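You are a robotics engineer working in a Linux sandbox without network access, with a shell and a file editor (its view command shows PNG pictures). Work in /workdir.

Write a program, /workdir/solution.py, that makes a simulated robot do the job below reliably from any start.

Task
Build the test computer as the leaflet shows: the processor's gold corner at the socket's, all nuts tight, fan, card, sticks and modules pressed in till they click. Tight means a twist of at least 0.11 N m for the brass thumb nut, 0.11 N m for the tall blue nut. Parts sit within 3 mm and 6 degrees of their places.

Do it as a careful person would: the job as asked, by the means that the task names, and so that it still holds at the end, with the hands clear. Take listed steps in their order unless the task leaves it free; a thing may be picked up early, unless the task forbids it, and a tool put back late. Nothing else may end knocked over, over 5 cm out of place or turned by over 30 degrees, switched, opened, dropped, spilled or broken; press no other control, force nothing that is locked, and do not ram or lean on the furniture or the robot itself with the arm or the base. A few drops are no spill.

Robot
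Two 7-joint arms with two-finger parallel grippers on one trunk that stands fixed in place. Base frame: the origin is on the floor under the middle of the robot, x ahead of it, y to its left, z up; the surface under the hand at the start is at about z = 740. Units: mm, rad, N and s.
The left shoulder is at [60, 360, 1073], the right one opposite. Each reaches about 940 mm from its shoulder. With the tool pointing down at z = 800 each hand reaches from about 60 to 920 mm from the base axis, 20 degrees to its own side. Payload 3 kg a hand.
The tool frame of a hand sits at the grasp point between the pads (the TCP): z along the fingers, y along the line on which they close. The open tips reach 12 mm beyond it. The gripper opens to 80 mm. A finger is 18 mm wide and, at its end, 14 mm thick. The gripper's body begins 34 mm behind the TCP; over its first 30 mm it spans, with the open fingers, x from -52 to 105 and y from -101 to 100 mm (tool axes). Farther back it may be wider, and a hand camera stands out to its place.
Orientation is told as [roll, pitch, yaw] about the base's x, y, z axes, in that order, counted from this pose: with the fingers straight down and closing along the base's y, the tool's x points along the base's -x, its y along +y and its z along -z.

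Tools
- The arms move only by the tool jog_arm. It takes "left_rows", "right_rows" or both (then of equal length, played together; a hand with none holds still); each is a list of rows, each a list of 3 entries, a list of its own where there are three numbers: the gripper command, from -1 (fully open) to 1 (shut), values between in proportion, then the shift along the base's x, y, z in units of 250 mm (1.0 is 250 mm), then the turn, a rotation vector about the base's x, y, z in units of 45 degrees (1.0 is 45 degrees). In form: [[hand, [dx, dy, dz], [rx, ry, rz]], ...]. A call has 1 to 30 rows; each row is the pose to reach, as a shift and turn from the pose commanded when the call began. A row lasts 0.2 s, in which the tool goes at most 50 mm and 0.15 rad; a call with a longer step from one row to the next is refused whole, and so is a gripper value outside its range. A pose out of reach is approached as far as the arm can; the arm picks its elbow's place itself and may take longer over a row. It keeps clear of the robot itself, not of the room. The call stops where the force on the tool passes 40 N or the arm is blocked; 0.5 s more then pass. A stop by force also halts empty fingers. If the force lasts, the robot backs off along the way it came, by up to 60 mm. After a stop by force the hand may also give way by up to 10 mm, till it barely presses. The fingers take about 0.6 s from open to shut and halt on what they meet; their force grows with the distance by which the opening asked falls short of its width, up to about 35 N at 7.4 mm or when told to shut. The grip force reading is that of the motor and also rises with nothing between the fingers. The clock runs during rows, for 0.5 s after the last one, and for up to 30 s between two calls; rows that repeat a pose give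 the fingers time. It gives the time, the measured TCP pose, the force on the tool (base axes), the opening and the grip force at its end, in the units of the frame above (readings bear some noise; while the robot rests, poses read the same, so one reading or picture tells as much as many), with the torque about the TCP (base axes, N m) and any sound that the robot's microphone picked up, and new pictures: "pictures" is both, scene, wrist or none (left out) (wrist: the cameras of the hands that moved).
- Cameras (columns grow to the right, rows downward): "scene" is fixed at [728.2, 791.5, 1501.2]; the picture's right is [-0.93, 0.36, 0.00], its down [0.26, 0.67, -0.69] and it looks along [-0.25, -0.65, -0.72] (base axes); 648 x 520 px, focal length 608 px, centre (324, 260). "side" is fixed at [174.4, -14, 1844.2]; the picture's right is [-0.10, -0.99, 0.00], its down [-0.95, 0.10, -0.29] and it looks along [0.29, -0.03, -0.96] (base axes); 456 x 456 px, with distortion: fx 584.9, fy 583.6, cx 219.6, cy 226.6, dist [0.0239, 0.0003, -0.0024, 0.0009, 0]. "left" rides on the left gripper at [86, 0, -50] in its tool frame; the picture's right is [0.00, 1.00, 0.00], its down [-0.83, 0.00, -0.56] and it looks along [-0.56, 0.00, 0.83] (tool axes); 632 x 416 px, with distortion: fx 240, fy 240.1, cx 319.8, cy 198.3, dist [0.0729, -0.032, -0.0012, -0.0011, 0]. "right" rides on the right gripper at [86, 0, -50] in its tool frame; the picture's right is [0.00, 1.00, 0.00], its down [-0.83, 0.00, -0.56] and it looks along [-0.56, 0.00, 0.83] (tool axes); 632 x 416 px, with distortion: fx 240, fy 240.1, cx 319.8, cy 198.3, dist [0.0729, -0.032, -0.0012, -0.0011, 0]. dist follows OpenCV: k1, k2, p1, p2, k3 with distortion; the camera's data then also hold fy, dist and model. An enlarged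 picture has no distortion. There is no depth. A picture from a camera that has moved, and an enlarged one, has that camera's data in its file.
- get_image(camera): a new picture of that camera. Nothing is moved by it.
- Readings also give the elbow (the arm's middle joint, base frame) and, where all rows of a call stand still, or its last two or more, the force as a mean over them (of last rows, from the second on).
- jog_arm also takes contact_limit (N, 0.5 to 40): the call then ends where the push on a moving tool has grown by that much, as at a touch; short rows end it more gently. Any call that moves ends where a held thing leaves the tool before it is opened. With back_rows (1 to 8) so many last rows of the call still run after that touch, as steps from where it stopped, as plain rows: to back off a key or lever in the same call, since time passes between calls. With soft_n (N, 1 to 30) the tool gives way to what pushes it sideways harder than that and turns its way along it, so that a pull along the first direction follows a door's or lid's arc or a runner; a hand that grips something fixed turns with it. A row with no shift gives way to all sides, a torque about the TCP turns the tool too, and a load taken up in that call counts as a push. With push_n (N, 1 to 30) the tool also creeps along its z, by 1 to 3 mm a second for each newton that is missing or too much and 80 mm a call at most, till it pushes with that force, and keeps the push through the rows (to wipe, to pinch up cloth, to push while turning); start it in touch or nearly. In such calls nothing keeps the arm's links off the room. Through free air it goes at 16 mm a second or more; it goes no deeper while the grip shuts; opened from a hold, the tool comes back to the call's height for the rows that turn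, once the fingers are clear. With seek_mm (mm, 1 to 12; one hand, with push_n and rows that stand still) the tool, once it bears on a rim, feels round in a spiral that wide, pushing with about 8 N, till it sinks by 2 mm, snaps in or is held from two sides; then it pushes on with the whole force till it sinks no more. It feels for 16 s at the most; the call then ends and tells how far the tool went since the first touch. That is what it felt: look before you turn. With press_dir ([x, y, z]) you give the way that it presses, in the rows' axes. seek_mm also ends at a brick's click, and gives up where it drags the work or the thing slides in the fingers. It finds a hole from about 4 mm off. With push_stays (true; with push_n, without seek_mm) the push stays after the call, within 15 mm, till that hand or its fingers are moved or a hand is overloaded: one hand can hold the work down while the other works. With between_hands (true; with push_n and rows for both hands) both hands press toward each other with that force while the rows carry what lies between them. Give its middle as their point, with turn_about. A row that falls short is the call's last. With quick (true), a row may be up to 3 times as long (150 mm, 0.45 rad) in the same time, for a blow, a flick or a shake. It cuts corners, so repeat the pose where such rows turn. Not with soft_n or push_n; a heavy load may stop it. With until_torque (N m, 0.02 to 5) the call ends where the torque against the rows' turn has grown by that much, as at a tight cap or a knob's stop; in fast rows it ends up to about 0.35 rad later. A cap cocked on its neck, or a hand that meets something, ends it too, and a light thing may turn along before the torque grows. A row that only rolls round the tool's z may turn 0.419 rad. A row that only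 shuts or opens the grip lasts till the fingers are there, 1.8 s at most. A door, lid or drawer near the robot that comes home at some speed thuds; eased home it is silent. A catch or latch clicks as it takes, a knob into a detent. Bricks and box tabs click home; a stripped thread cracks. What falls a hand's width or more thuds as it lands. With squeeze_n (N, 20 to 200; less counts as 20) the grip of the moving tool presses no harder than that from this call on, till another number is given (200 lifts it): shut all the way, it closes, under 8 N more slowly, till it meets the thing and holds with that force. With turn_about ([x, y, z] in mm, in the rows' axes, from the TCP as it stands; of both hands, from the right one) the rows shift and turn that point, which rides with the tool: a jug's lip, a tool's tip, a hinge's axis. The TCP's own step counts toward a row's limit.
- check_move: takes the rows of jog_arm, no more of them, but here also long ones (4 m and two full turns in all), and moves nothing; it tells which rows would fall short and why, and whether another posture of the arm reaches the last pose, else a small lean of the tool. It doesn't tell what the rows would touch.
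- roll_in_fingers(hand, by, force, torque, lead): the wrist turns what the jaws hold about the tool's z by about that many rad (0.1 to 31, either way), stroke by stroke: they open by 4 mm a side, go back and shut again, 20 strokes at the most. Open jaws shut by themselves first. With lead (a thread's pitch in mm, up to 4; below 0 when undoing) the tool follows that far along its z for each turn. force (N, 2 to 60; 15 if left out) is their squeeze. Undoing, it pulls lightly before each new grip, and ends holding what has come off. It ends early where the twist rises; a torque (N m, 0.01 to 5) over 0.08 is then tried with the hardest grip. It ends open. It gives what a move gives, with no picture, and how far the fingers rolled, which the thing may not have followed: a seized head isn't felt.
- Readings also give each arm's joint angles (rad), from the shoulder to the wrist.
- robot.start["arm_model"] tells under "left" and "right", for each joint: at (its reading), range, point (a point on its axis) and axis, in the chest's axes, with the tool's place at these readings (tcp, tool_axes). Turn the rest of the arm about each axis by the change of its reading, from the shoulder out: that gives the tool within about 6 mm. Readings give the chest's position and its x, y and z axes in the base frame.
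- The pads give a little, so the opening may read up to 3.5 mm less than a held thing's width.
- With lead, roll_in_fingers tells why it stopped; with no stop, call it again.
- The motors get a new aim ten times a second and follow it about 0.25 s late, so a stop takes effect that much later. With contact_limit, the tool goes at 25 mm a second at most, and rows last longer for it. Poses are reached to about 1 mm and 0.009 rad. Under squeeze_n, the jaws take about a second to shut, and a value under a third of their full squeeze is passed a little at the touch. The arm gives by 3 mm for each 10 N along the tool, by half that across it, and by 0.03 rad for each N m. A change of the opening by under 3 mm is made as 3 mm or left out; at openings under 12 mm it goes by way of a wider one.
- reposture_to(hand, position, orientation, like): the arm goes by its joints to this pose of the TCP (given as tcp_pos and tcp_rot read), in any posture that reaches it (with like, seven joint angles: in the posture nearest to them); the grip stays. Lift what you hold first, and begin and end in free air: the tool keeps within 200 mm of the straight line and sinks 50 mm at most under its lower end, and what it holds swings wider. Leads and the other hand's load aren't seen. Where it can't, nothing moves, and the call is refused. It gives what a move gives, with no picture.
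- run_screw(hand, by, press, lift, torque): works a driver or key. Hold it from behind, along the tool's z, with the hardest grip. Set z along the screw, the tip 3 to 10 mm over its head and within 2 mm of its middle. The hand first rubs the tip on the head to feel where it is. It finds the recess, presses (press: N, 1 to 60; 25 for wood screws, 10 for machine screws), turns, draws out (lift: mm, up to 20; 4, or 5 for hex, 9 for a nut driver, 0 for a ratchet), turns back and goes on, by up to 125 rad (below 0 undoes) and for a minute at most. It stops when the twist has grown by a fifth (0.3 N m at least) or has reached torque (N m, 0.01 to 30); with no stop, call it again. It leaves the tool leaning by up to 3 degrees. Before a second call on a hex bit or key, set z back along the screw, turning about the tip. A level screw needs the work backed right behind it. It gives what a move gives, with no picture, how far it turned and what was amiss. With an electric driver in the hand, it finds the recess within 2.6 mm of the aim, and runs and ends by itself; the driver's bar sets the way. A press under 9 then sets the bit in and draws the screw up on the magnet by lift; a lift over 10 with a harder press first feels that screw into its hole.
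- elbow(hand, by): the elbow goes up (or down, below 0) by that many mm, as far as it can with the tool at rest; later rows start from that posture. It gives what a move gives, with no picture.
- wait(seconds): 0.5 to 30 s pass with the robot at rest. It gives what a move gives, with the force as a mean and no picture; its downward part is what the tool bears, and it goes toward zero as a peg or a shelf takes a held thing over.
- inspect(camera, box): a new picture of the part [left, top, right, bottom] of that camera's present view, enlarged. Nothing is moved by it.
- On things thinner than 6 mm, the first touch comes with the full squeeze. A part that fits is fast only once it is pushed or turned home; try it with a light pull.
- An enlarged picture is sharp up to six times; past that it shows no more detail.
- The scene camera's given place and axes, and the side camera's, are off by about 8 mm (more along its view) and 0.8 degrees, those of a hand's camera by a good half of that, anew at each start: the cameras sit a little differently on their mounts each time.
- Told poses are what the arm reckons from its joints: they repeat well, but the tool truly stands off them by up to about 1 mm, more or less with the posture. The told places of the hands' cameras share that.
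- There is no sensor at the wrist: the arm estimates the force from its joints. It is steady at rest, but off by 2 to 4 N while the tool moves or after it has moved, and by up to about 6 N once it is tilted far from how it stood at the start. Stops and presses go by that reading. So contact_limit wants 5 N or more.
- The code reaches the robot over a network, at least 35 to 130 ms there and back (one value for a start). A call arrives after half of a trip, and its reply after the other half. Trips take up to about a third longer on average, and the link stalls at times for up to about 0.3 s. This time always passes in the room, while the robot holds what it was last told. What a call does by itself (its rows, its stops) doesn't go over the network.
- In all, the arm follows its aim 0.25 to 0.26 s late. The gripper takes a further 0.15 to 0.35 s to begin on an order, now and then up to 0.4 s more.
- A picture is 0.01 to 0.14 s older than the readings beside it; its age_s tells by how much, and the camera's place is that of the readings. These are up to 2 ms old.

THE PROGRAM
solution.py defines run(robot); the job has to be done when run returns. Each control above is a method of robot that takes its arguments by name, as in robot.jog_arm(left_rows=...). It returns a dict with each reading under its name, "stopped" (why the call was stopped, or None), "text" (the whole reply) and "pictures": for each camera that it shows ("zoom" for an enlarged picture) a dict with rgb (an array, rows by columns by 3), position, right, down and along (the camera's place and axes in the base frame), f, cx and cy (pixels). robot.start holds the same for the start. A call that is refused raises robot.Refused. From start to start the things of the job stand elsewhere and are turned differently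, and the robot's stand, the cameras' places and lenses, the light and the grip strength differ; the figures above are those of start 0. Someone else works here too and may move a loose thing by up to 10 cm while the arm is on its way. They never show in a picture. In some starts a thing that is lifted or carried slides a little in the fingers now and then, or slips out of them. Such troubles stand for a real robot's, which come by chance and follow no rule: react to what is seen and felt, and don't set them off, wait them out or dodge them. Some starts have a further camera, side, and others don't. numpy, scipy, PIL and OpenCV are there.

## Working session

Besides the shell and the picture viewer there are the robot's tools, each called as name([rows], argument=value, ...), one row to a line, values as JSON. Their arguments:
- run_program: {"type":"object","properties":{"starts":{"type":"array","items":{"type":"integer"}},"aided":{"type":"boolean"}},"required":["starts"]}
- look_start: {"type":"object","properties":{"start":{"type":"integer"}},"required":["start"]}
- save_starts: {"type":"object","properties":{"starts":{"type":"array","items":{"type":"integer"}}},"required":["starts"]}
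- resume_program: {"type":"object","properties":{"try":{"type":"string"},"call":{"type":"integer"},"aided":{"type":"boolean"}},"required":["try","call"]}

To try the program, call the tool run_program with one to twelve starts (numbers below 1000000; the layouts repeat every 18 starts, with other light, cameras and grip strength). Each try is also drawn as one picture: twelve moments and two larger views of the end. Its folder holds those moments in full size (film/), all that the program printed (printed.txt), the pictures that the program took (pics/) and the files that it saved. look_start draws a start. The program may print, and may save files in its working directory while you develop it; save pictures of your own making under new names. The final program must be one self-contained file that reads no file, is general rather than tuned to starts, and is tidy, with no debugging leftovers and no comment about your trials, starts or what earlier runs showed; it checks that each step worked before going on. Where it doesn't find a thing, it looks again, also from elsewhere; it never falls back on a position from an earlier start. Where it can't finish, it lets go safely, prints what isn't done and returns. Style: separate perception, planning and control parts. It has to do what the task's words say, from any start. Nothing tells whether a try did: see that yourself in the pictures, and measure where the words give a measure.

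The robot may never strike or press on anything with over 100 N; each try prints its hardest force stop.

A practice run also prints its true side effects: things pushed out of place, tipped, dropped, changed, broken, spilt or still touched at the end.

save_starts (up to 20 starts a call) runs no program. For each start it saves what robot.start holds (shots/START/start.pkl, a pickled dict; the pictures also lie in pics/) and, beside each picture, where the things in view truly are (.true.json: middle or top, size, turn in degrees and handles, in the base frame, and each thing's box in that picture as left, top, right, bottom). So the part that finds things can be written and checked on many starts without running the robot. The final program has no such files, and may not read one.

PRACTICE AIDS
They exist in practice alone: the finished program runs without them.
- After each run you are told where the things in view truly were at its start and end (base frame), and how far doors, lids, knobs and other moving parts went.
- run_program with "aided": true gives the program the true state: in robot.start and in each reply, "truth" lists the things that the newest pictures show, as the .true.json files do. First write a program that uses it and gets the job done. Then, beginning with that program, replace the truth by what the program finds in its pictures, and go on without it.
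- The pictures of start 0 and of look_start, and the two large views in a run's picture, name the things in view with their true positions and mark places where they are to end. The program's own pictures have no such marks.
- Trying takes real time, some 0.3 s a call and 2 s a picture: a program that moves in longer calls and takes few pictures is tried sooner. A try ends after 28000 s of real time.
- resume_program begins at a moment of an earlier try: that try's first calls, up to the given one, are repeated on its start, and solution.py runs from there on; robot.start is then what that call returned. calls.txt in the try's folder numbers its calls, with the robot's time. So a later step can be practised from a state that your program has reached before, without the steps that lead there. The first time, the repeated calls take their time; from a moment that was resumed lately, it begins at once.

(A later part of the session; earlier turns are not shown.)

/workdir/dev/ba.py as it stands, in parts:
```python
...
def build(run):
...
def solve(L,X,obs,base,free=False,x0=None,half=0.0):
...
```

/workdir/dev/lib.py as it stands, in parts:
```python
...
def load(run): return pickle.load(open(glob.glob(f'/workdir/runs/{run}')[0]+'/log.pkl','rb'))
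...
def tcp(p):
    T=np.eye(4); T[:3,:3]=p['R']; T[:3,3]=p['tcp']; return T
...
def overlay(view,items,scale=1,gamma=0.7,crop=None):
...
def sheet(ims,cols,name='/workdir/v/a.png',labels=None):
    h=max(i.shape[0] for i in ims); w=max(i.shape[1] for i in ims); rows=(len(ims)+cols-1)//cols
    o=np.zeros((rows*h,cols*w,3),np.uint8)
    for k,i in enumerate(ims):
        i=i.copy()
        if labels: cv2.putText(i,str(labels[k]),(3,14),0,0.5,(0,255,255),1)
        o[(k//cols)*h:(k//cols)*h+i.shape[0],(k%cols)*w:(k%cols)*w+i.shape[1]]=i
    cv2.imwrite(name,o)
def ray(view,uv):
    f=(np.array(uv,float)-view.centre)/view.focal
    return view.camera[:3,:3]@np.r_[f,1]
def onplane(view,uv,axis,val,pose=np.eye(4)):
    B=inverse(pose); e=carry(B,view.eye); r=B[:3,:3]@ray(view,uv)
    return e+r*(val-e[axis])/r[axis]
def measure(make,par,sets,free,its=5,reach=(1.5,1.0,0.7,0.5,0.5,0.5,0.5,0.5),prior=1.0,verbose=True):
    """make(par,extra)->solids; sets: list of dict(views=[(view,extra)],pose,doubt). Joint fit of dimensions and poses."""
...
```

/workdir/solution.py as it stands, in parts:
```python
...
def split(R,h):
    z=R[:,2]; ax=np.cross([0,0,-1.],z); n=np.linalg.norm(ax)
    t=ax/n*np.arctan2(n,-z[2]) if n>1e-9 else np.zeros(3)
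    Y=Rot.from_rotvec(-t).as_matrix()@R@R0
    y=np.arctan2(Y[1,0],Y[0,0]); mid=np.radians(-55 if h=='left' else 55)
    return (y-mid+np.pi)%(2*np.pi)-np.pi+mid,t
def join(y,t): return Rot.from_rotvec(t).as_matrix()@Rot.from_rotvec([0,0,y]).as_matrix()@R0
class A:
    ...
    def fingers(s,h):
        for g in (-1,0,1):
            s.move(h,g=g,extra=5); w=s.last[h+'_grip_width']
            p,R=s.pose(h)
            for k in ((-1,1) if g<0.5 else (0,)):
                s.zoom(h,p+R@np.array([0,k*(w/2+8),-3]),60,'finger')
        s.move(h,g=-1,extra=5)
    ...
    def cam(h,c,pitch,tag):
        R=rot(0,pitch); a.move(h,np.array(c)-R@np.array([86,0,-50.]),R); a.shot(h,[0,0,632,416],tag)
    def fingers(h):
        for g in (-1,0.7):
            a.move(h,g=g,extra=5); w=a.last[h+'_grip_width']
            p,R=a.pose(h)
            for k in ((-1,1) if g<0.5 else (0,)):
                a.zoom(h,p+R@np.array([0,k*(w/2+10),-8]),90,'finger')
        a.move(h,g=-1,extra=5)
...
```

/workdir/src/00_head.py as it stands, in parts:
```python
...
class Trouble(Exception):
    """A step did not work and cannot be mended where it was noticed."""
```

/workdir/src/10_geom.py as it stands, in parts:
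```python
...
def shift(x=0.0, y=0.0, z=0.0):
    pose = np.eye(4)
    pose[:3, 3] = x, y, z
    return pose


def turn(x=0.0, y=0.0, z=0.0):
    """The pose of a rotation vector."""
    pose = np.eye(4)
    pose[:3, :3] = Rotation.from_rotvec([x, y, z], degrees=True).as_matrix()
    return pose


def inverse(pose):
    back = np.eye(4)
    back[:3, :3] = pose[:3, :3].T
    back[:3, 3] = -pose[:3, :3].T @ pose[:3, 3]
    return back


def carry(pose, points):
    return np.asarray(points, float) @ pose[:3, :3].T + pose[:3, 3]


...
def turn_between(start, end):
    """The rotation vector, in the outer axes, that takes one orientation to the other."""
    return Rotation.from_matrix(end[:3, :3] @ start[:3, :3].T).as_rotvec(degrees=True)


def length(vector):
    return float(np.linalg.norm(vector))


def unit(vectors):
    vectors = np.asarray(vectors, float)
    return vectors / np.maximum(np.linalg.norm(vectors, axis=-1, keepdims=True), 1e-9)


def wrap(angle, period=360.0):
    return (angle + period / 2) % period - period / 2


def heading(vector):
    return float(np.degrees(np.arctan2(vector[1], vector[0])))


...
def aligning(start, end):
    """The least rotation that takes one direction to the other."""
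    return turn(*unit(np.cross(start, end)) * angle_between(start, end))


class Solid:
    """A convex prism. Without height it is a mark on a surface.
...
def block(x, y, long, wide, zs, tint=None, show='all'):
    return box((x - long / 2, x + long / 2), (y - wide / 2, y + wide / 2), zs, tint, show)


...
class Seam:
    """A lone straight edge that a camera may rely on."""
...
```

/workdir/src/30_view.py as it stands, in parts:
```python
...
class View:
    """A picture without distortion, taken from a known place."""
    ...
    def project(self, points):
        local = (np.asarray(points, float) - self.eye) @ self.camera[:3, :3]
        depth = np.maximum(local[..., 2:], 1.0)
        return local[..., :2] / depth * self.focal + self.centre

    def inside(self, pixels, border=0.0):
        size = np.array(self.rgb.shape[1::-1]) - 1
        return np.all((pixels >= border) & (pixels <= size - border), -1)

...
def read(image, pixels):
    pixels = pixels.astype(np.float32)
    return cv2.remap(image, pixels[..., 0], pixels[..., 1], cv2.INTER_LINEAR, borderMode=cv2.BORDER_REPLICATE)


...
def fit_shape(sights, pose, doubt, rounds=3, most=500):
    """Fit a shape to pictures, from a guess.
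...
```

View /workdir/v/a.png

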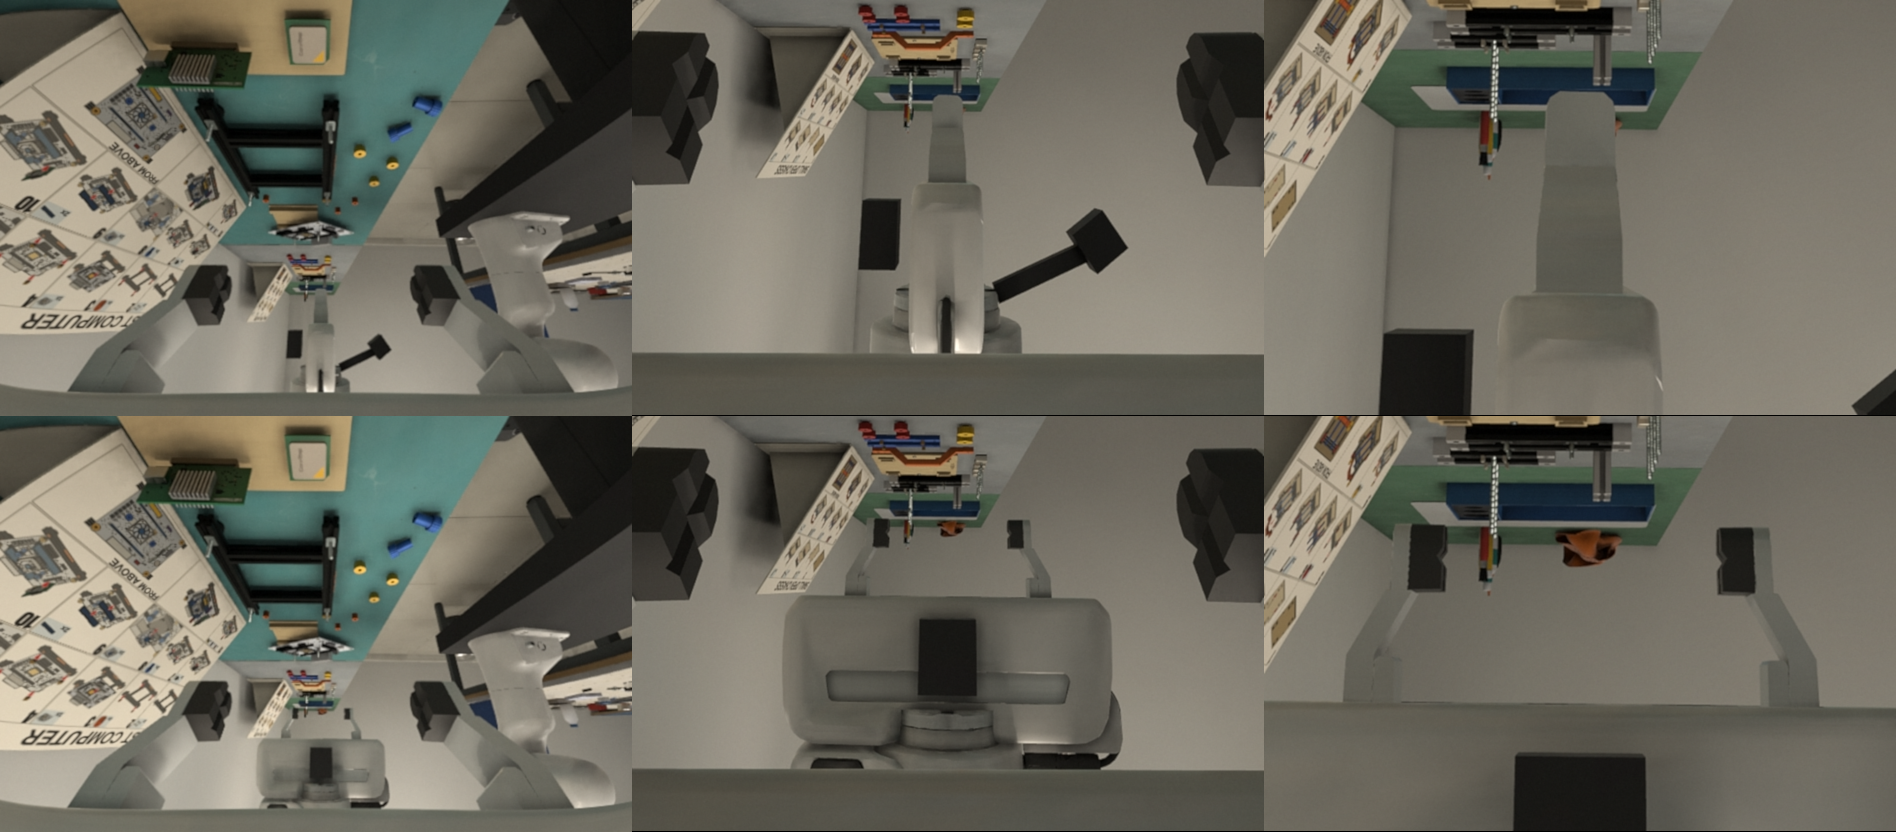

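```bash
cd /workdir; cat > src/20_robot.py <<'E'
# ---------------------------------------------------------------------------
# Shapes: the hand
# ---------------------------------------------------------------------------

TABLE = 740.0
OPEN = 80.0
FINGER_TIP = 12.0
CAMERA_MOUNT = shift(86, 0, -50) @ turn(y=-34.25) @ turn(z=90)
# Outlines in (y, z) become prisms along x in this frame.
ALONG_X = np.array([[0, 0, 1, 0], [1, 0, 0, 0], [0, 1, 0, 0], [0, 0, 0, 1.0]])
# Outlines in (z, x) become prisms along y in this frame.
ALONG_Y = np.array([[0, 1, 0, 0], [0, 0, 1, 0], [1, 0, 0, 0], [0, 0, 0, 1.0]])

# Crisp edges of one finger, with y counted outward from its pad's face.
FINGER_SEAMS = [((7, 1.5, 11), (7, 12.5, 11)), ((9, 9.42, -4.6), (9, 9.42, 6.4)),
                ((9, 14.32, -4.6), (9, 14.32, 6.4)), ((-9, 0.7, -5.54), (-9, 7, -5.54)),
                ((8, 8.02, -6.19), (-8, 8.02, -6.19)), ((9.04, 15.64, -6.15), (9.93, 21.72, -16.65)),
                ((-8.83, 7.97, -6.15), (-9.9, 15.19, -18.65)), ((-9, 0.12, -5.1), (-9, 0.12, 0.4))]
PAD_OUTLINE = [(-6, -9), (7.5, -9), (11, -7), (12, -4), (12, 4), (11, 7), (7.5, 9), (-6, 9)]
SHANK_OUTLINE = [(8, -6), (15.6, -6), (27, -25), (27, -35), (14, -35)]
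HAND_BODY = [box((-22, 22), (-102, 102), (-100, -34)), box((-53, -20), (-20, 20), (-90, -42)),
             box((68, 110), (-18, 18), (-82, -38)), box((20, 75), (-8, 8), (-100, -60)),
             rod(0, 0, 110, (-210, -95))]


def finger_seams(width):
    return [Seam(*[(x, side * (y + width / 2), z) for x, y, z in seam]) for seam in FINGER_SEAMS for side in (-1, 1)]


def finger_solids(width):
    solids = []
    for side in (-1, 1):
        solids.append(Solid(PAD_OUTLINE, *sorted((side * width / 2, side * (width / 2 + 14.3))), at=ALONG_Y))
        solids.append(Solid([(side * (y + width / 2), z) for y, z in SHANK_OUTLINE], -10.5, 10.5, at=ALONG_X))
    return solids


def tool_pose(position, yaw=0.0, pitch=0.0):
    """The tool pointing down, turned by yaw; a pitch brings its camera's view nearer to straight down."""
    return shift(*position) @ turn(z=yaw) @ turn(y=pitch) @ DOWNWARD


E
cat > src/40_arm.py <<'E'
# ---------------------------------------------------------------------------
# Planning: the arm's joints and the tool's way
# ---------------------------------------------------------------------------

class Arm:
    """One arm's kinematics, from the model that the robot gives."""

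    def __init__(self, start, side):
        model = start['arm_model'][side]
        chest = np.array(start['chest position'], float)
        self.sign = 1 if side == 'left' else -1
        self.rest = np.array(model['at'], float)
        self.limits = np.array(model['range'], float)
        self.points = np.array(model['point'], float) + chest
        self.axes = unit(model['axis'])
        self.tool = shift(*(model['tcp'] + chest))
        self.tool[:3, :3] = Rotation.from_matrix(np.array(model['tool_axes']).T).as_matrix()

    def forward(self, joints):
        """The tool's pose, and each joint's point and axis."""
        turns = Rotation.from_rotvec(self.axes * (joints - self.rest)[:, None]).as_matrix()
        rotation, offset = np.eye(3), np.zeros(3)
        points, axes = np.empty((7, 3)), np.empty((7, 3))
        for k in range(7):
            points[k], axes[k] = rotation @ self.points[k] + offset, rotation @ self.axes[k]
            rotation = rotation @ turns[k]
            offset = points[k] - rotation @ self.points[k]
        pose = shift(*offset)
        pose[:3, :3] = rotation
        return pose @ self.tool, points, axes

    def reach(self, joints, target, rounds=3, upright=0.0):
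        """The nearest joints that put the tool at the target; upright draws the elbow upward."""
        joints = np.array(joints, float)
        for _ in range(rounds):
            pose, points, axes = self.forward(joints)
            error = np.r_[(target[:3, 3] - pose[:3, 3]) / 400, np.radians(turn_between(pose, target))]
            rates = np.hstack([np.cross(axes, pose[:3, 3] - points) / 400, axes]).T
            wish = np.zeros(7)
            wish[2] = -upright * joints[2]
            step = wish + rates.T @ np.linalg.solve(rates @ rates.T + 1e-4 * np.eye(6), error - rates @ wish)
            joints += step / max(1.0, np.abs(step).max() / 0.4)
        return joints

    def yaw_and_lean(self, pose):
        """An orientation as a yaw within the wrist's range, then a lean as a rotation vector."""
        lean = aligning(-UP, pose[:3, 2])
        yaw = heading((inverse(lean) @ pose @ DOWNWARD)[:3, 0])
        middle = heading(pose[:3, 3] - 150 * pose[:3, 2] - self.points[0]) - 45 * self.sign
        return middle + wrap(yaw - middle), turn_between(np.eye(4), lean), abs(wrap(yaw - middle))

    def way(self, start, end, step=40.0, twist=7.0):
        """Poses from start to end, in a straight line and turning the way that the wrist can."""
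        (yaw, lean, _), (last_yaw, last_lean, _) = self.yaw_and_lean(start), self.yaw_and_lean(end)
        travel = end[:3, 3] - start[:3, 3]
        swing = np.hypot(last_yaw - yaw, length(last_lean - lean))
        count = max(1, int(np.ceil(max(length(travel) / step, swing / twist))))
        return [shift(*(start[:3, 3] + share * travel)) @ turn(*(lean + share * (last_lean - lean)))
                @ turn(z=yaw + share * (last_yaw - yaw)) @ DOWNWARD for share in np.arange(1, count + 1) / count]


E
cat > src/50_hand.py <<'E'
# ---------------------------------------------------------------------------
# Control: one hand and its camera
# ---------------------------------------------------------------------------

class Link:
    """The connection to the robot, with its newest readings."""

    def __init__(self, robot):
        self.robot = robot
        self.readings = dict(robot.start)

    def call(self, control, **arguments):
        try:
            reply = getattr(self.robot, control)(**arguments)
        except self.robot.Refused as refusal:
            raise Trouble(f'{control} was refused: {refusal}') from refusal
        self.readings.update(reply)
        return reply


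def told_camera(picture):
    camera = shift(*picture['position'])
    camera[:3, :3] = Rotation.from_matrix(np.array([picture[key] for key in ('right', 'down', 'along')]).T).as_matrix()
    return camera


class Hand:
    """Moves one hand, works its fingers and takes its pictures."""

    def __init__(self, link, side):
        self.link, self.side = link, side
        self.arm = Arm(link.robot.start, side)
        self.opening = OPEN
        self.mount = CAMERA_MOUNT
        self.balance = np.ones(3)
        self.lens = link.robot.start['pictures'][side]

    def reading(self, name):
        return np.array(self.link.readings[f'{self.side}_{name}'], float)

    @property
    def pose(self):
        pose = shift(*self.reading('tcp_pos'))
        pose[:3, :3] = Rotation.from_euler('xyz', self.reading('tcp_rot')).as_matrix()
        return pose @ DOWNWARD

    @property
    def position(self):
        return self.reading('tcp_pos')

    @property
    def width(self):
        return float(self.reading('grip_width'))

    @property
    def joints(self):
        return self.reading('joint angles')

    def jog(self, poses, **options):
        """Pass through these poses in one call."""
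        start, grip = self.pose, float(np.clip(1 - self.opening / 40, -1, 1))
        rows = [[grip, ((pose[:3, 3] - start[:3, 3]) / 250).tolist(), (turn_between(start, pose) / 45).tolist()]
                for pose in poses]
        return self.link.call('jog_arm', **{f'{self.side}_rows': rows}, pictures='none', **options)

    def go(self, *targets, step=40.0, **options):
        """Move straight from one target to the next; gives the last reply."""
        stops = [self.pose, *targets]
        poses = [pose for start, end in zip(stops, stops[1:]) for pose in self.arm.way(start, end, step)]
        while True:
            reply = self.jog(poses[:28], **options)
            if reply['stopped'] or len(poses) <= 28:
                return reply
            poses = self.arm.way(self.pose, poses[28], step) + poses[29:]

    def set_fingers(self, opening, **options):
        self.opening = float(np.clip(opening, 0, OPEN))
        return self.jog([self.pose] * 3, **options)

    def snap(self, points=None):
        """A picture enlarged about these points, or else the camera's whole view."""
        rows, columns = self.lens['rgb'].shape[:2]
        frame = np.array([0, 0, columns, rows])
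        if points is not None:
            pixels = View(self.lens, self.pose @ self.mount).project(points)
            low, high = np.clip(pixels.min(0), 0, frame[2:]), np.clip(pixels.max(0), 0, frame[2:])
            half = frame[2:] / 2 * np.clip(((high - low) / frame[2:]).max(), 1 / 6, 1)
            middle = np.clip((low + high) / 2, half, frame[2:] - half)
            frame = np.r_[middle - half, middle + half]
        reply = self.link.call('inspect', camera=self.side, box=[int(round(value)) for value in frame])
        return reply['pictures']['zoom']

    def view(self, points=None, load=None):
        """A view in the base frame; load is what the hand holds, as solids and their pose in the tool."""
        blockers = [(finger_solids(self.width) + HAND_BODY[:1], self.pose)]
        if load:
            blockers.append((load[0], self.pose @ load[1]))
        return View(self.snap(points), self.pose @ self.mount, self.balance, blockers)

    def calibrate(self):
        """Find where the camera sits on the hand, from pictures of the fingers."""
        sights = []
        for opening, sides in ((14, (0,)), (OPEN, (-1, 1))):
            self.set_fingers(opening)
            self.link.call('wait', seconds=0.5)
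            for side in sides:
                middle = np.array([0, side * (self.width / 2 + 10), -4])
                picture = self.snap(carry(self.pose, middle + [(0, -42, 0), (0, 42, 0)]))
                sights.append((View(picture, CAMERA_MOUNT), finger_seams(self.width)))
        self.mount, self.balance, score = fit_camera(sights)
        return score


E
cat > src/32_camera.py <<'E'
def fit_camera(sights):
    """The camera's pose on the hand and its white balance, from views of the grey fingers."""
    pose, _ = fit_shape(sights, np.eye(4), (10, 7, 10, 0, 0, 0), rounds=2)
    pose, score = fit_shape(sights, pose, (1.5, 1.5, 1.5, 1, 1, 1))
    pose, score = fit_shape(sights, pose, (1, 1, 1, 1, 1, 1), rounds=2)
    greys = []
    for view, seams in sights:
        spots = [seam.middle + (0, 2.4 * np.sign(seam.middle[1]), 0) for seam in seams[2:4]]
        pixels = view.project(carry(pose, spots))
        greys += list(read(cv2.blur(view.rgb, (7, 7)), pixels[None])[0][view.inside(pixels, 5)])
    grey = np.mean(greys, 0) if greys else np.ones(3)
    return inverse(pose) @ CAMERA_MOUNT, grey.mean() / grey, score


E
cat > dev/hook.py <<'E'


# ---- development hooks (not part of the final program) ----
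import pickle as _pk, os as _os, time as _time
np.set_printoptions(precision=2,suppress=True,linewidth=200)
_LOG=open('log.txt','a',buffering=1); _N=[0,0]; _os.makedirs('views',exist_ok=True)
def dbg(*a): print(f'[{_N[1]}]',*a,file=_LOG)
def six(T): return np.r_[T[:3,3],Rotation.from_matrix(T[:3,:3]).as_rotvec(degrees=True)]
_call=Link.call
def _logged(self,control,**kw):
    _N[1]+=1
    r=_call(self,control,**kw)
    if control!='inspect':
        side=kw.get('hand') or ('left' if 'left_rows' in kw else 'right')
        o={k:v for k,v in kw.items() if not k.endswith('rows') and k not in('pictures','hand')}
        rows=kw.get(side+'_rows')
        extra=[l for l in r['text'].split('\n') if l.strip() and not l.startswith(('time_s','left_','right_','chest','truth'))]
        if side+'_tcp_pos' in r:
            print(f'[{_N[1]}] .',r.get('time_s'),control,side[0],(len(rows),round(40*(1-rows[-1][0]),1),(np.array(rows[-1][1])*250).round(1).tolist()) if rows else '',o or '','->',r[side+'_tcp_pos'],np.degrees(r[side+'_tcp_rot']).round(1),'F',r[side+'_ft_force'],'T',r[side+'_wrist_torque'],'w',r[side+'_grip_width'],r[side+'_grip_force'],' | '.join(extra)[:400],file=_LOG)
    return r
Link.call=_logged
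_snap=Hand.snap; TAG=['']
def _kept(self,points=None):
    p=_snap(self,points); _N[0]+=1
    d={k:p[k] for k in('f','cx','cy','position','right','down','along')}
    d.update(png=cv2.imencode('.png',p['rgb'])[1],cam=self.side,pose=self.pose,mount=self.mount,balance=self.balance,w=self.width,tag=TAG[0],call=_N[1],truth=self.link.readings.get('truth'))
    _pk.dump(d,open(f'views/{_N[0]:03d}.pkl','wb')); dbg('view',_N[0],self.side,TAG[0])
    return p
Hand.snap=_kept
E
cat > dev/build.sh <<'E'
#!/bin/bash
# build.sh [extra files]: solution.py = src + extras
cd /workdir; cat src/*.py "$@" | sed -e :a -e '/^\n*$/{$d;N;ba' -e '}' > solution.py; python3 -m py_compile solution.py
E
chmod +x dev/build.sh
cat >> dev/lib.py <<'E'
def getview(run,n):
    d=pickle.load(open(glob.glob(f'/workdir/runs/{run}')[0]+f'/views/{n:03d}.pkl','rb')); d['rgb']=cv2.imdecode(d['png'],1)
    v=View(d,d['pose']@d['mount'],d['balance'],[(finger_solids(d['w'])+HAND_BODY[:1],d['pose'])]); v.d=d; return v
def allviews(run,tag=None):
    n=len(glob.glob(glob.glob(f'/workdir/runs/{run}')[0]+'/views/*.pkl')); V=[getview(run,i+1) for i in range(n)]
    return [v for v in V if tag is None or v.d['tag']==tag]
def show(v,scale=1,gamma=0.7): return overlay(v,[],scale,gamma)
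E
cat > dev/e6.py <<'E'
def look(h,P,dist,yaw,tilt,size,tag):
    T=tool_pose((0,0,0),yaw,34.25-tilt); cam=T@h.mount
    T[:3,3]=np.array(P)-dist*cam[:3,2]-cam[:3,3]
    h.go(T); TAG[0]=tag
    c=(h.pose@h.mount); h.view([np.array(P)+c[:3,0]*size/2,np.array(P)-c[:3,0]*size/2])
def run(robot):
    link=Link(robot); L,R=Hand(link,'left'),Hand(link,'right')
    R.go(tool_pose((480,-300,1050)))
    L.go(tool_pose((600,300,960),0,15)); print(L.calibrate(),six(inverse(CAMERA_MOUNT)@L.mount),L.balance)
    R.go(tool_pose((560,-300,960),0,15)); print(R.calibrate(),six(inverse(CAMERA_MOUNT)@R.mount),R.balance)
    R.go(tool_pose((480,-300,1050)))
    for yaw,tilt in((0,10),(-50,30),(40,30)):
        look(L,(625,45,765),230,yaw,tilt,380,'frame')
    for P in((550,141,775),(550,-51,775),(700,141,775),(700,-51,775)):
        for yaw,tilt in((0,15),(-60,38)): look(L,P,150,yaw,tilt,80,'stud')
    L.go(tool_pose((600,200,1000)))
    look(L,(780,240,790),300,-50,45,450,'leaflet'); look(L,(760,0,790),330,0,45,700,'leaflet')
    L.go(tool_pose((600,300,1000)))
    for yaw,tilt in((0,5),(-60,35),(60,35),(-150,35)):
        look(L,(600,420,760),230,yaw,tilt,330,'board')
    L.go(tool_pose((560,200,950)))
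    # staged descent accuracy
    rng=np.random.default_rng(0)
    for k in range(8):
        T=tool_pose((rng.uniform(550,680),rng.uniform(-50,140),860),rng.choice([0,-90,-45]))
        L.go(shift(0,0,50)@T); out=[]
        for z in(20,12,7,4,2,0):
            G=shift(0,0,z)@T; L.go(G); out.append(np.r_[L.position-G[:3,3],length(turn_between(G,L.pose))].round(1).tolist())
        dbg('descent',out)
    L.go(tool_pose((480,350,1050)))
    for P,tag,size in(((573,-160,757),'cpu',90),((675,-152,775),'card',150),((696,-285,765),'sticks',200),((623,-240,770),'purple',90),((562,-347,770),'red',90),((623,-320,750),'yholder',110),((635,-250,745),'tray',380)):
        for yaw,tilt in((0,10),(0,40),(-45,35),(55,35)):
            if tag in('red','yholder','sticks','tray') and yaw==55: yaw,tilt=30,30
            look(R,P,230 if tag=='tray' else 175,yaw,tilt,size,tag)
    R.go(tool_pose((480,-300,1050)))
E
dev/build.sh dev/hook.py dev/e6.py; python3 - <<'E'
import json
for t in json.load(open('/workdir/shots/0/'+[f for f in __import__('os').listdir('/workdir/shots/0') if 'scene' in f and 'true' in f][0])) if False else []: print(t)
E
ls shots/0 shots/0/pics
```

```text
shots/0:
pics
start.pkl

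shots/0/pics:
000_left.json
000_left.png
000_left.true.json
000_right.json
000_right.png
000_right.true.json
000_scene.json
000_scene.png
000_scene.true.json
000_side.json
000_side.png
000_side.true.json
```

run_program(starts=[0], aided=true)

```text
start 0: the program ran to its end; ended at 204 s after 170 calls; force stops 0; side effects: none; picture: runs/010_start0/film.png
truly, at the start (base frame, mm): small mainboard middle [594.0, 414.0, 769.0], turned 40.0 degrees; orange board spacer middle [519.0, 255.0, 747.0], turned 14.0 degrees; orange board spacer middle [687.0, 189.0, 747.0], turned -91.0 degrees; orange board spacer middle [483.0, 198.0, 747.0], turned 45.0 degrees; small processor middle [573.0, -160.0, 757.0], turned -90.0 degrees; heat sink middle [474.0, -277.0, 755.0], turned -102.0 degrees; brass thumb nut middle [549.0, 182.0, 747.0], turned 173.0 degrees; brass thumb nut middle [439.0, 43.0, 747.0], turned -76.0 degrees; brass thumb nut middle [458.0, 104.0, 747.0], turned 125.0 degrees; brass thumb nut middle [499.0, 10.0, 747.0], turned 23.0 degrees; tall blue nut middle [430.0, -81.0, 749.0], turned -16.0 degrees; tall blue nut middle [448.0, -34.0, 749.0], turned -148.0 degrees; white sink fan middle [564.0, -283.0, 752.0], turned 117.0 degrees; blue memory stick middle [717.0, -285.0, 762.0], turned -90.0 degrees; blue memory stick middle [675.0, -285.0, 762.0], turned -90.0 degrees; green network card middle [675.0, -152.0, 776.0], turned -90.0 degrees
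truly, at the end (base frame, mm): small mainboard middle [594.0, 414.0, 769.0], turned 40.0 degrees; orange board spacer middle [519.0, 255.0, 747.0], turned 14.0 degrees; orange board spacer middle [687.0, 189.0, 747.0], turned -91.0 degrees; orange board spacer middle [483.0, 198.0, 747.0], turned 45.0 degrees; small processor middle [573.0, -160.0, 757.0], turned -90.0 degrees; heat sink middle [474.0, -277.0, 755.0], turned -102.0 degrees; brass thumb nut middle [549.0, 182.0, 747.0], turned 173.0 degrees; brass thumb nut middle [439.0, 43.0, 747.0], turned -76.0 degrees; brass thumb nut middle [458.0, 104.0, 747.0], turned 125.0 degrees; brass thumb nut middle [499.0, 10.0, 747.0], turned 23.0 degrees; tall blue nut middle [430.0, -81.0, 749.0], turned -16.0 degrees; tall blue nut middle [448.0, -34.0, 749.0], turned -148.0 degrees; white sink fan middle [564.0, -283.0, 752.0], turned 117.0 degrees; blue memory stick middle [717.0, -285.0, 762.0], turned -90.0 degrees; blue memory stick middle [675.0, -285.0, 762.0], turned -90.0 degrees; green network card middle [675.0, -152.0, 776.0], turned -90.0 degrees
0.913323875059352 [-4.89 -1.09 -7.25 -0.33 -0.19  0.39] [0.98 0.98 1.04]
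0.8618286085632673 [-0.46  3.36 -7.5   0.18 -0.08 -0.1 ] [0.97 0.98 1.05]
```

```bash
cd /workdir; grep descent runs/010_start0/log.txt | cut -c1-220; sed -n 1,4p runs/010_start0/log.txt | cut -c1-400; python3 - <<'E'
exec(open('/workdir/dev/lib.py').read())
V=allviews('010*'); print([(i+1,v.d['tag']) for i,v in enumerate(V) if i==0 or V[i-1].d['tag']!=v.d['tag']])
sheet([show(V[i],gamma=0.55) for i in (6,7,8,9,10,14,15,17,18)],3)
E
```

```text
[63] descent [[-0.8, 0.1, 0.1, 0.5], [0.1, 0.1, -0.8, 0.5], [-0.1, 0.0, 1.0, 0.4], [0.2, -0.1, -0.8, 0.3], [0.4, 0.0, 0.1, 0.4], [0.2, -0.1, 0.4, 0.5]]
[70] descent [[-0.0, 0.3, 0.0, 0.5], [0.2, -0.4, -0.1, 0.2], [0.2, 0.3, 0.0, 0.2], [0.5, 0.3, 0.1, 0.2], [-0.9, -0.3, 0.7, 0.4], [0.5, 0.3, -0.8, 0.2]]
[77] descent [[0.7, 0.3, 0.0, 0.2], [0.4, -0.6, 0.1, 0.4], [-0.5, 0.4, 0.0, 0.4], [0.4, -0.7, -0.1, 0.2], [-0.2, 0.7, -0.1, 0.2], [0.2, 0.1, 0.1, 0.3]]
[84] descent [[0.0, -0.7, 1.2, 0.3], [0.1, 0.1, -0.6, 0.3], [0.5, 0.4, -0.1, 0.3], [-0.7, 0.5, -0.2, 0.3], [0.3, -0.8, 0.2, 0.4], [0.8, 0.5, -0.1, 0.3]]
[91] descent [[0.5, 0.6, 0.2, 0.2], [-1.0, -0.5, 0.1, 0.3], [0.5, 0.5, -0.1, 0.5], [0.6, -0.4, -0.1, 0.6], [-0.8, -0.1, -0.3, 0.2], [0.4, -0.2, 0.0, 0.5]]
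[98] descent [[0.6, 0.7, 0.1, 0.4], [-0.2, -0.0, 0.6, 0.3], [-0.1, -0.1, -0.4, 0.3], [-0.4, 0.2, 0.0, 0.3], [-0.3, 0.6, 0.3, 0.6], [1.1, -0.5, 0.0, 0.3]]
[105] descent [[-0.4, -0.0, 0.1, 0.2], [0.3, 0.4, 0.1, 0.5], [-0.2, 0.4, -0.6, 0.4], [-0.3, -0.7, 0.6, 0.2], [-0.0, 0.3, 0.2, 0.2], [-0.1, -0.2, -0.3, 0.4]]
[112] descent [[-0.8, -0.1, -0.6, 0.2], [-0.4, 0.3, 0.0, 0.2], [0.9, -0.5, 0.6, 0.4], [-0.4, 0.1, -0.2, 0.2], [-0.1, -0.0, 0.0, 0.4], [-0.2, -0.0, -0.2, 0.2]]
[1] . 2.3 jog_arm r (5, 80.0, [-165.2, -89.5, -36.7])  -> [481.6, -299.4, 1050.3] [ 0.   0.1 -0.1] F [1.0, -1.5, 2.2] T [-0.04, -0.06, 0.05] w 80.0 0.0 right joints allow a turn about the tool's z of: [2.094, -4.538]
[2] . 3.7 jog_arm l (4, 80.0, [140.7, -2.3, -54.6])  -> [600.2, 299.7, 960.5] [ 0.1 15.3  0. ] F [-0.1, 2.2, -1.5] T [-0.21, 0.15, -0.03] w 80.0 0.1 left joints allow a turn about the tool's z of: [3.84, -1.92]
[3] . 5.4 jog_arm l (3, 14.0, [0.0, 0.0, 0.0])  -> [599.9, 299.4, 959.4] [ 0. 15.  0.] F [0.2, 2.9, -1.8] T [-0.37, 0.07, 0.01] w 13.7 0.0 left joints allow a turn about the tool's z of: [3.84, -1.92]
[4] . 6.5 wait r  {'seconds': 0.5} -> [480.9, -299.1, 1050.0] [ 0.   0.1 -0.1] F [0.4, -0.6, 1.3] T [-0.13, -0.16, 0.0] w 80.0 0.1 
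[(1, ''), (7, 'frame'), (10, 'stud'), (18, 'leaflet'), (20, 'board'), (24, 'cpu'), (28, 'card'), (32, 'sticks'), (36, 'purple'), (40, 'red'), (44, 'yholder'), (48, 'tray')]
```

View /workdir/v/a.png

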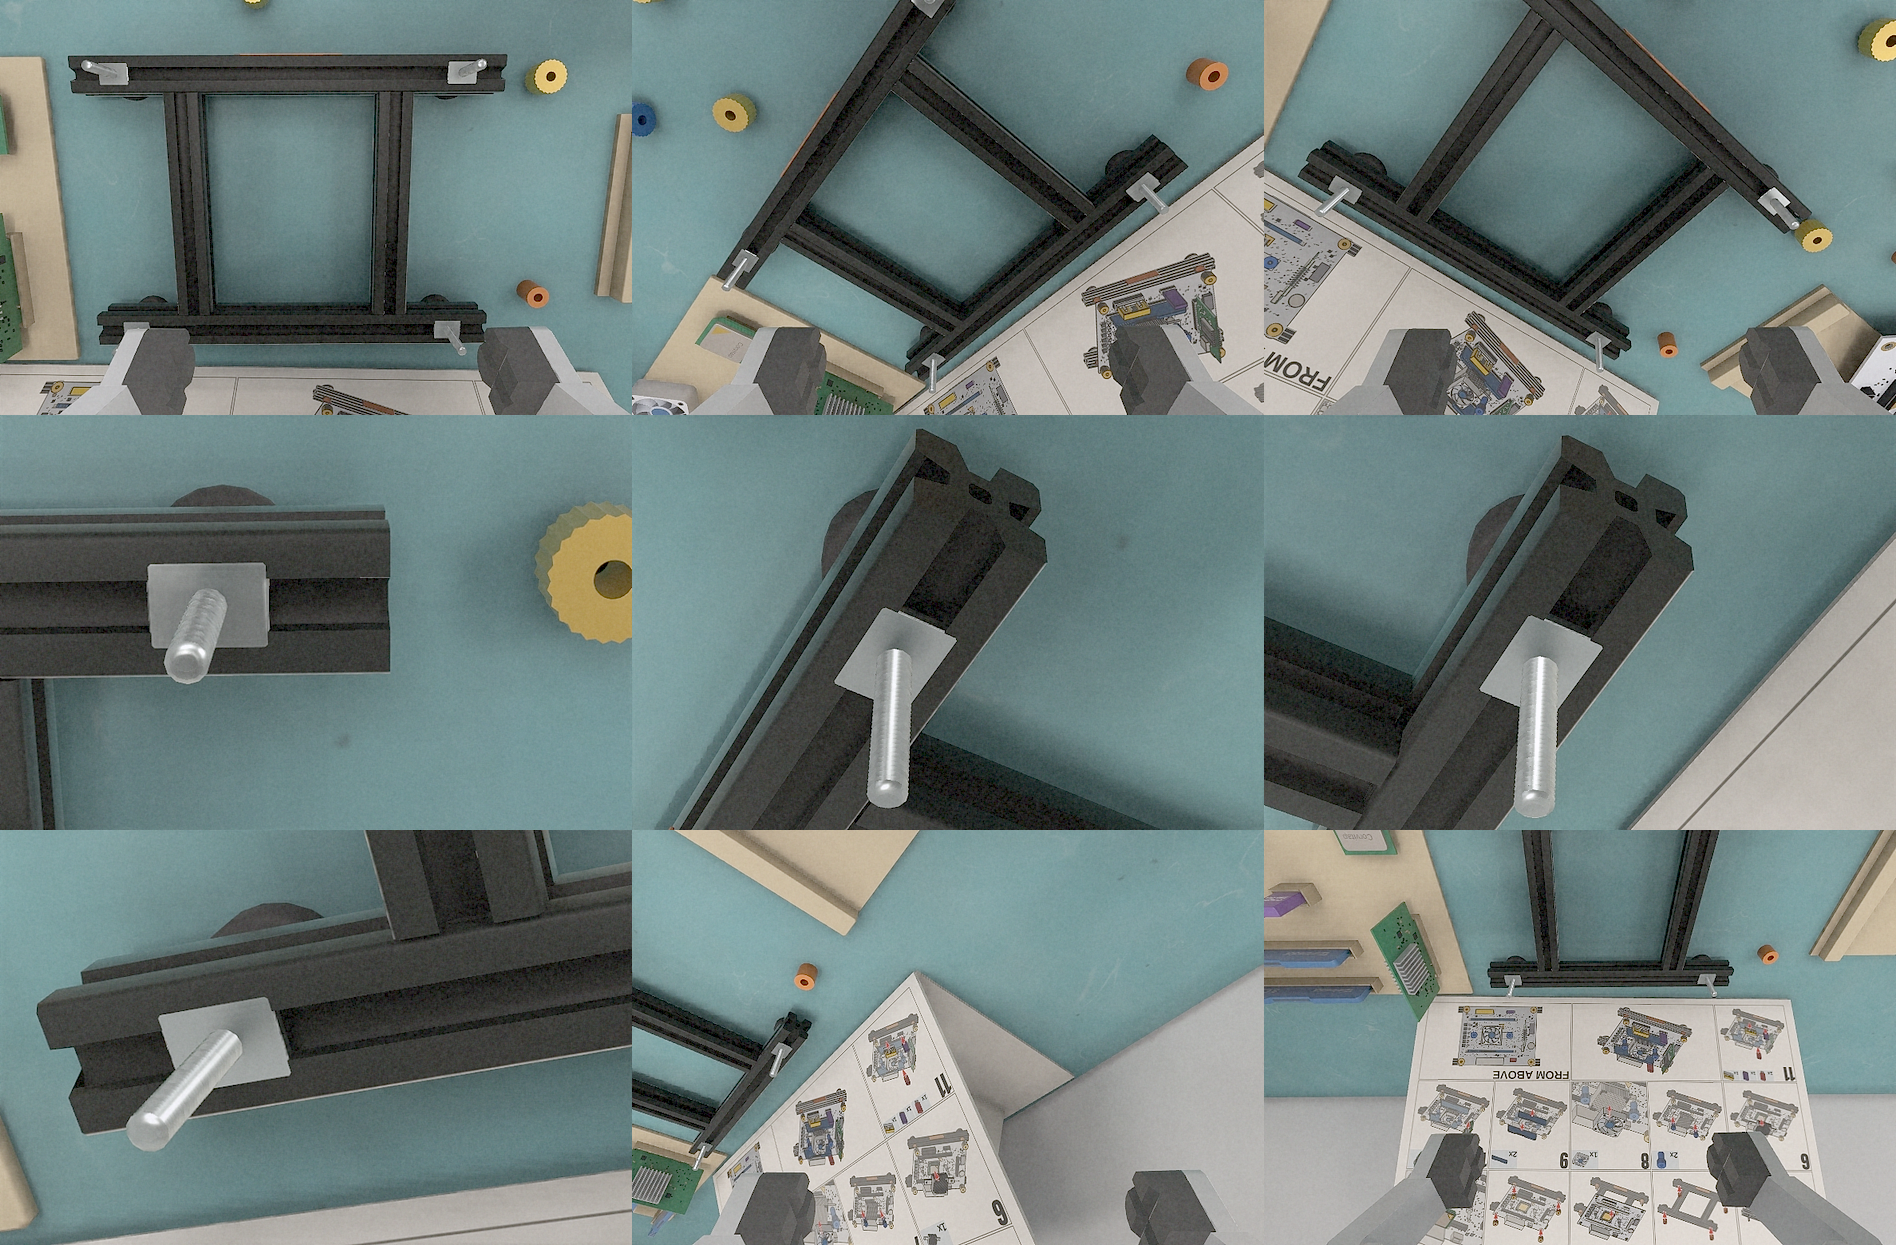

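```bash
cd /workdir; cat >> dev/lib.py <<'E'
def tri(pairs):
    A=np.zeros((3,3));b=np.zeros(3)
    for v,uv in pairs:
        r=unit(ray(v,uv)); M=np.eye(3)-np.outer(r,r); A+=M; b+=M@v.eye
    return np.linalg.solve(A,b)
E
python3 - <<'E'
exec(open('/workdir/dev/lib.py').read())
V=allviews('010*')
print('tip',tri([(V[9],(187,660-415)),(V[10],(887-632,792-415))]),'plate',tri([(V[9],(267,646-415)),(V[10],(957-632,636-415))]))
a=V[17];b=V[18]
print('leaf corner',tri([(a,(915-632,972-830)),(b,(1790-1264,998-830))]),'11',tri([(a,(938-632,1088-830)),(b,(1780-1264,1076-830))]),'6',tri([(a,(1004-632,1216-830)),(b,(1803-1264,1168-830))]))
print('right corner',onplane(b,(1425-1264,995-830),2,743),'wall',onplane(b,(1850-1264,1100-830),2,740),onplane(b,(1300-1264,1096-830),2,740))
def make(p,x):
    S=[]
    for sx in(-1,1):
        S.append(block(sx*p['sx'],0,p['rw'],p['rl'],(p['z0'],p['z1']),'dark','outline'))
        S.append(block(0,sx*p['cy'],2*p['sx']-p['rw'],p['rw'],(p['z0'],p['z1']),'dark','outline'))
        for sy in(-1,1):
            S+=[block(sx*p['sx'],sy*p['sy'],p['pw'],p['pl'],(p['zp'],p['zp']),'light'),rod(sx*p['sx'],sy*p['sy'],p['d'],(p['zp'],p['zt']),None,'outline')]
    return S
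par=dict(sx=75,sy=96,rw=20,rl=236,z0=5,z1=25,cy=58,pw=11,pl=16,zp=25.3,d=5,zt=53)
W=V[6:17]
T,s=fit_shape([(v,make(par,0)) for v in W[:3]],shift(625,45,740),(8,8,4,0,0,3)); print(six(T),s)
T[2,3]=740
S=dict(views=[(v,0) for v in W],pose=T,doubt=(2,2,0,1,1,1))
par=measure(make,par,[S],list(par),its=7,reach=(2.5,2,1.2,.8,.5,.4,.3)); print(six(S['pose']))
for v in W:
    T,s=fit_shape([(v,make(par,0))],S['pose'],(1.5,1.5,1.5,0,0,0)); print((T-S['pose'])[:3,3],round(s,2),end=' ')
sheet([overlay(W[i],[(make(par,0),S['pose'])],gamma=0.55) for i in (0,3,8)],3)
E
```

```text
tip [548.88 126.67 792.9 ] plate [554.77 134.23 767.09]
leaf corner [746.07 242.69 744.27] 11 [790.39 217.87 818.65] 6 [837.07 224.94 898.36]
right corner [ 737.54 -174.46  743.  ] wall [962.64 448.84 740.  ] [ 941.17 -452.88  740.  ]
[624.35  30.63 743.72   0.     0.     0.05] 0.46156944364248936
rms 0.83 sx=75.73 sy=96.14 rw=19.20 rl=240.06 z0=7.88 z1=27.45 cy=59.57 pw=11.47 pl=15.89 zp=27.91 d=4.94 zt=53.40
[624.9   30.58 740.    -0.02  -0.15   0.07]
[ 0.06 -0.23  0.69] 0.61 [-0.12  0.03  0.27] 0.59 [-0.44 -0.58  0.48] 0.64 [-0.12  0.04  0.26] 0.64 [ 0.07  0.02 -0.06] 0.52 [ 0.34 -0.28 -0.96] 0.61 [ 0.2  -0.46 -0.84] 0.59 [ 0.45 -0.1  -0.26] 0.6 [ 0.91 -0.1  -0.12] 0.55 [ 0.57 -0.62 -0.8 ] 0.49 [ 0.87 -0.82 -1.52] 0.61 
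```

View /workdir/v/a.png

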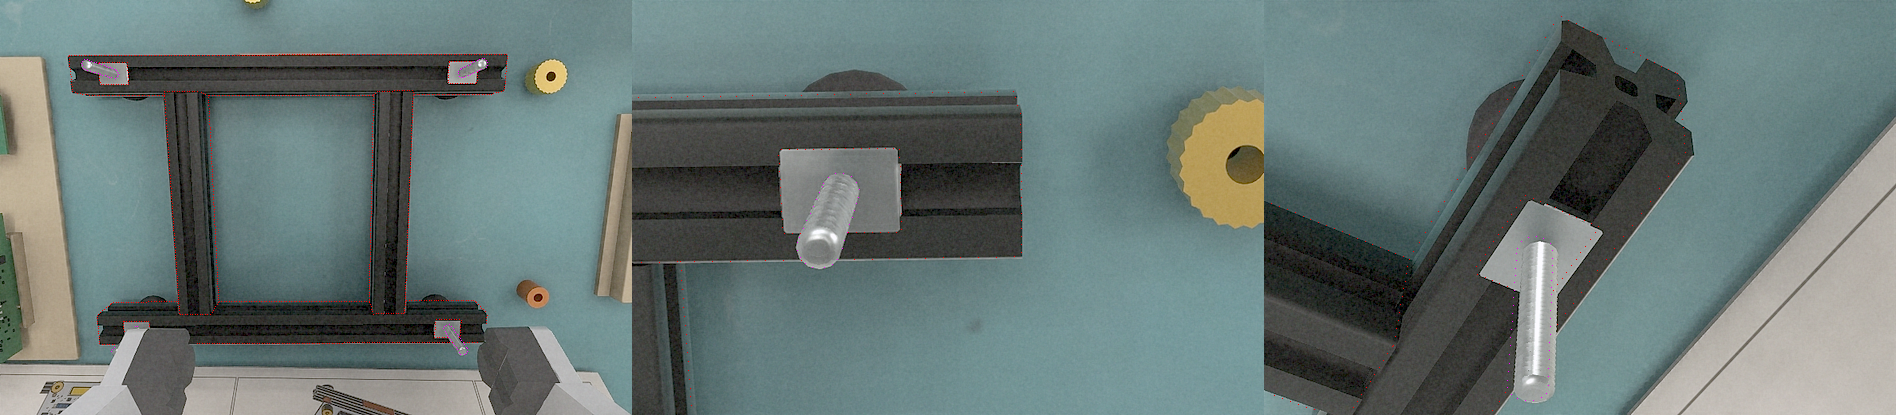

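```bash
cd /workdir; cat >> dev/lib.py <<'E'
def ortho(v,pose,xs,ys,z,S,gamma=0.6,grid=10):
    X,Y=np.meshgrid(np.arange(xs[1],xs[0],-1/S),np.arange(ys[1],ys[0],-1/S),indexing='ij')
    im=read(v.rgb,v.project(carry(pose,np.stack([X,Y,np.full_like(X,z)],-1))))
    im=(255*(np.clip(im,0,255)/255)**gamma).astype('u1')[...,::-1].copy()
    if grid:
        for x in range(int(np.ceil(xs[0]/grid))*grid,int(xs[1])+1,grid):
            r=int(round((xs[1]-x)*S)); cv2.line(im,(0,r),(8,r),(0,0,255)); cv2.putText(im,str(x),(9,r+4),0,0.35,(0,0,255))
            for y in range(int(np.ceil(ys[0]/grid))*grid,int(ys[1])+1,grid): cv2.circle(im,(int(round((ys[1]-y)*S)),r),1,(0,0,255),-1)
        for y in range(int(np.ceil(ys[0]/grid))*grid,int(ys[1])+1,grid):
            c=int(round((ys[1]-y)*S)); cv2.putText(im,str(y),(c-10,12),0,0.35,(0,0,255))
    return im
def old005(i):
    p=load('005_start0')[i]; m=MOUNT0[p['cam']]; v=View(p,tcp(p)@m,(.98,.98,1.045),[(finger_solids(80)+HAND_BODY[:1],tcp(p))]); return v
MOUNT0={'left':getview('010*',7).d['mount'],'right':getview('010*',24).d['mount']}
E
python3 - <<'E'
exec(open('/workdir/dev/lib.py').read())
V=allviews('010*','board')
B=[block(0,0,170,212,(0,1.6),'light','outline')]+[rod(sx*75,sy*96,11,(1.6,1.6),'gold') for sx in(-1,1) for sy in(-1,1)]
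T=shift(594,414,752)@turn(z=130)
T,s=fit_shape([(v,B) for v in V],T,(6,6,8,8,8,2)); T,s=fit_shape([(v,B) for v in V],T,(2,2,2,2,2,1)); print(six(T),s,T[:3,2])
pickle.dump(T,open('dev/board0.pkl','wb'))
Q=[old005(i) for i in range(9)]
ims=[]
for v in Q[:5]:
    P,s=fit_shape([(v,B)],T,(1,1,1,.1,.1,.3)); print(six(inverse(T)@P),round(s,2),carry(inverse(T),v.eye))
o=np.zeros((1080,1320,3),'u1'); 
O=[ortho(v,T,(-90,90),(-110,110),1.6,6) for v in Q[1:5]]
C=[carry(inverse(T),v.eye) for v in Q[1:5]]
X,Y=np.meshgrid(np.arange(90,-90,-1/6),np.arange(110,-110,-1/6),indexing='ij')
D=np.array([np.linalg.norm((v.project(carry(T,np.stack([X,Y,0*X],-1)))-[316,208])/[316,208],ord=np.inf,axis=2) for v in Q[1:5]]).argmin(0)
for k in range(4): o[D==k]=O[k][D==k]
cv2.imwrite('v/a.png',o)
sheet([show(v) for v in Q[5:9]+V[1:3]],3,'v/b.png')
E
```

```text
[593.53 413.53 753.5   -2.52   6.68 129.76] 0.7467347009145562 [0.01 0.1  1.  ]
[ 0.06 -0.08  0.44 -0.05 -0.07 -0.04] 0.81 [-16.22  20.73 236.95]
[-0.12  0.23 -0.55 -0.01  0.01  0.02] 0.89 [-58.27  73.71 200.29]
[ 0.27  0.33 -0.13 -0.01  0.02  0.09] 0.74 [ 30.56  73.59 207.13]
[ 0.12 -0.17 -0.11 -0.05 -0.01 -0.01] 0.88 [-58.18 -36.86 208.49]
[ 0.28 -0.18 -0.84  0.    0.01 -0.02] 0.59 [ 31.28 -34.49 213.91]
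```

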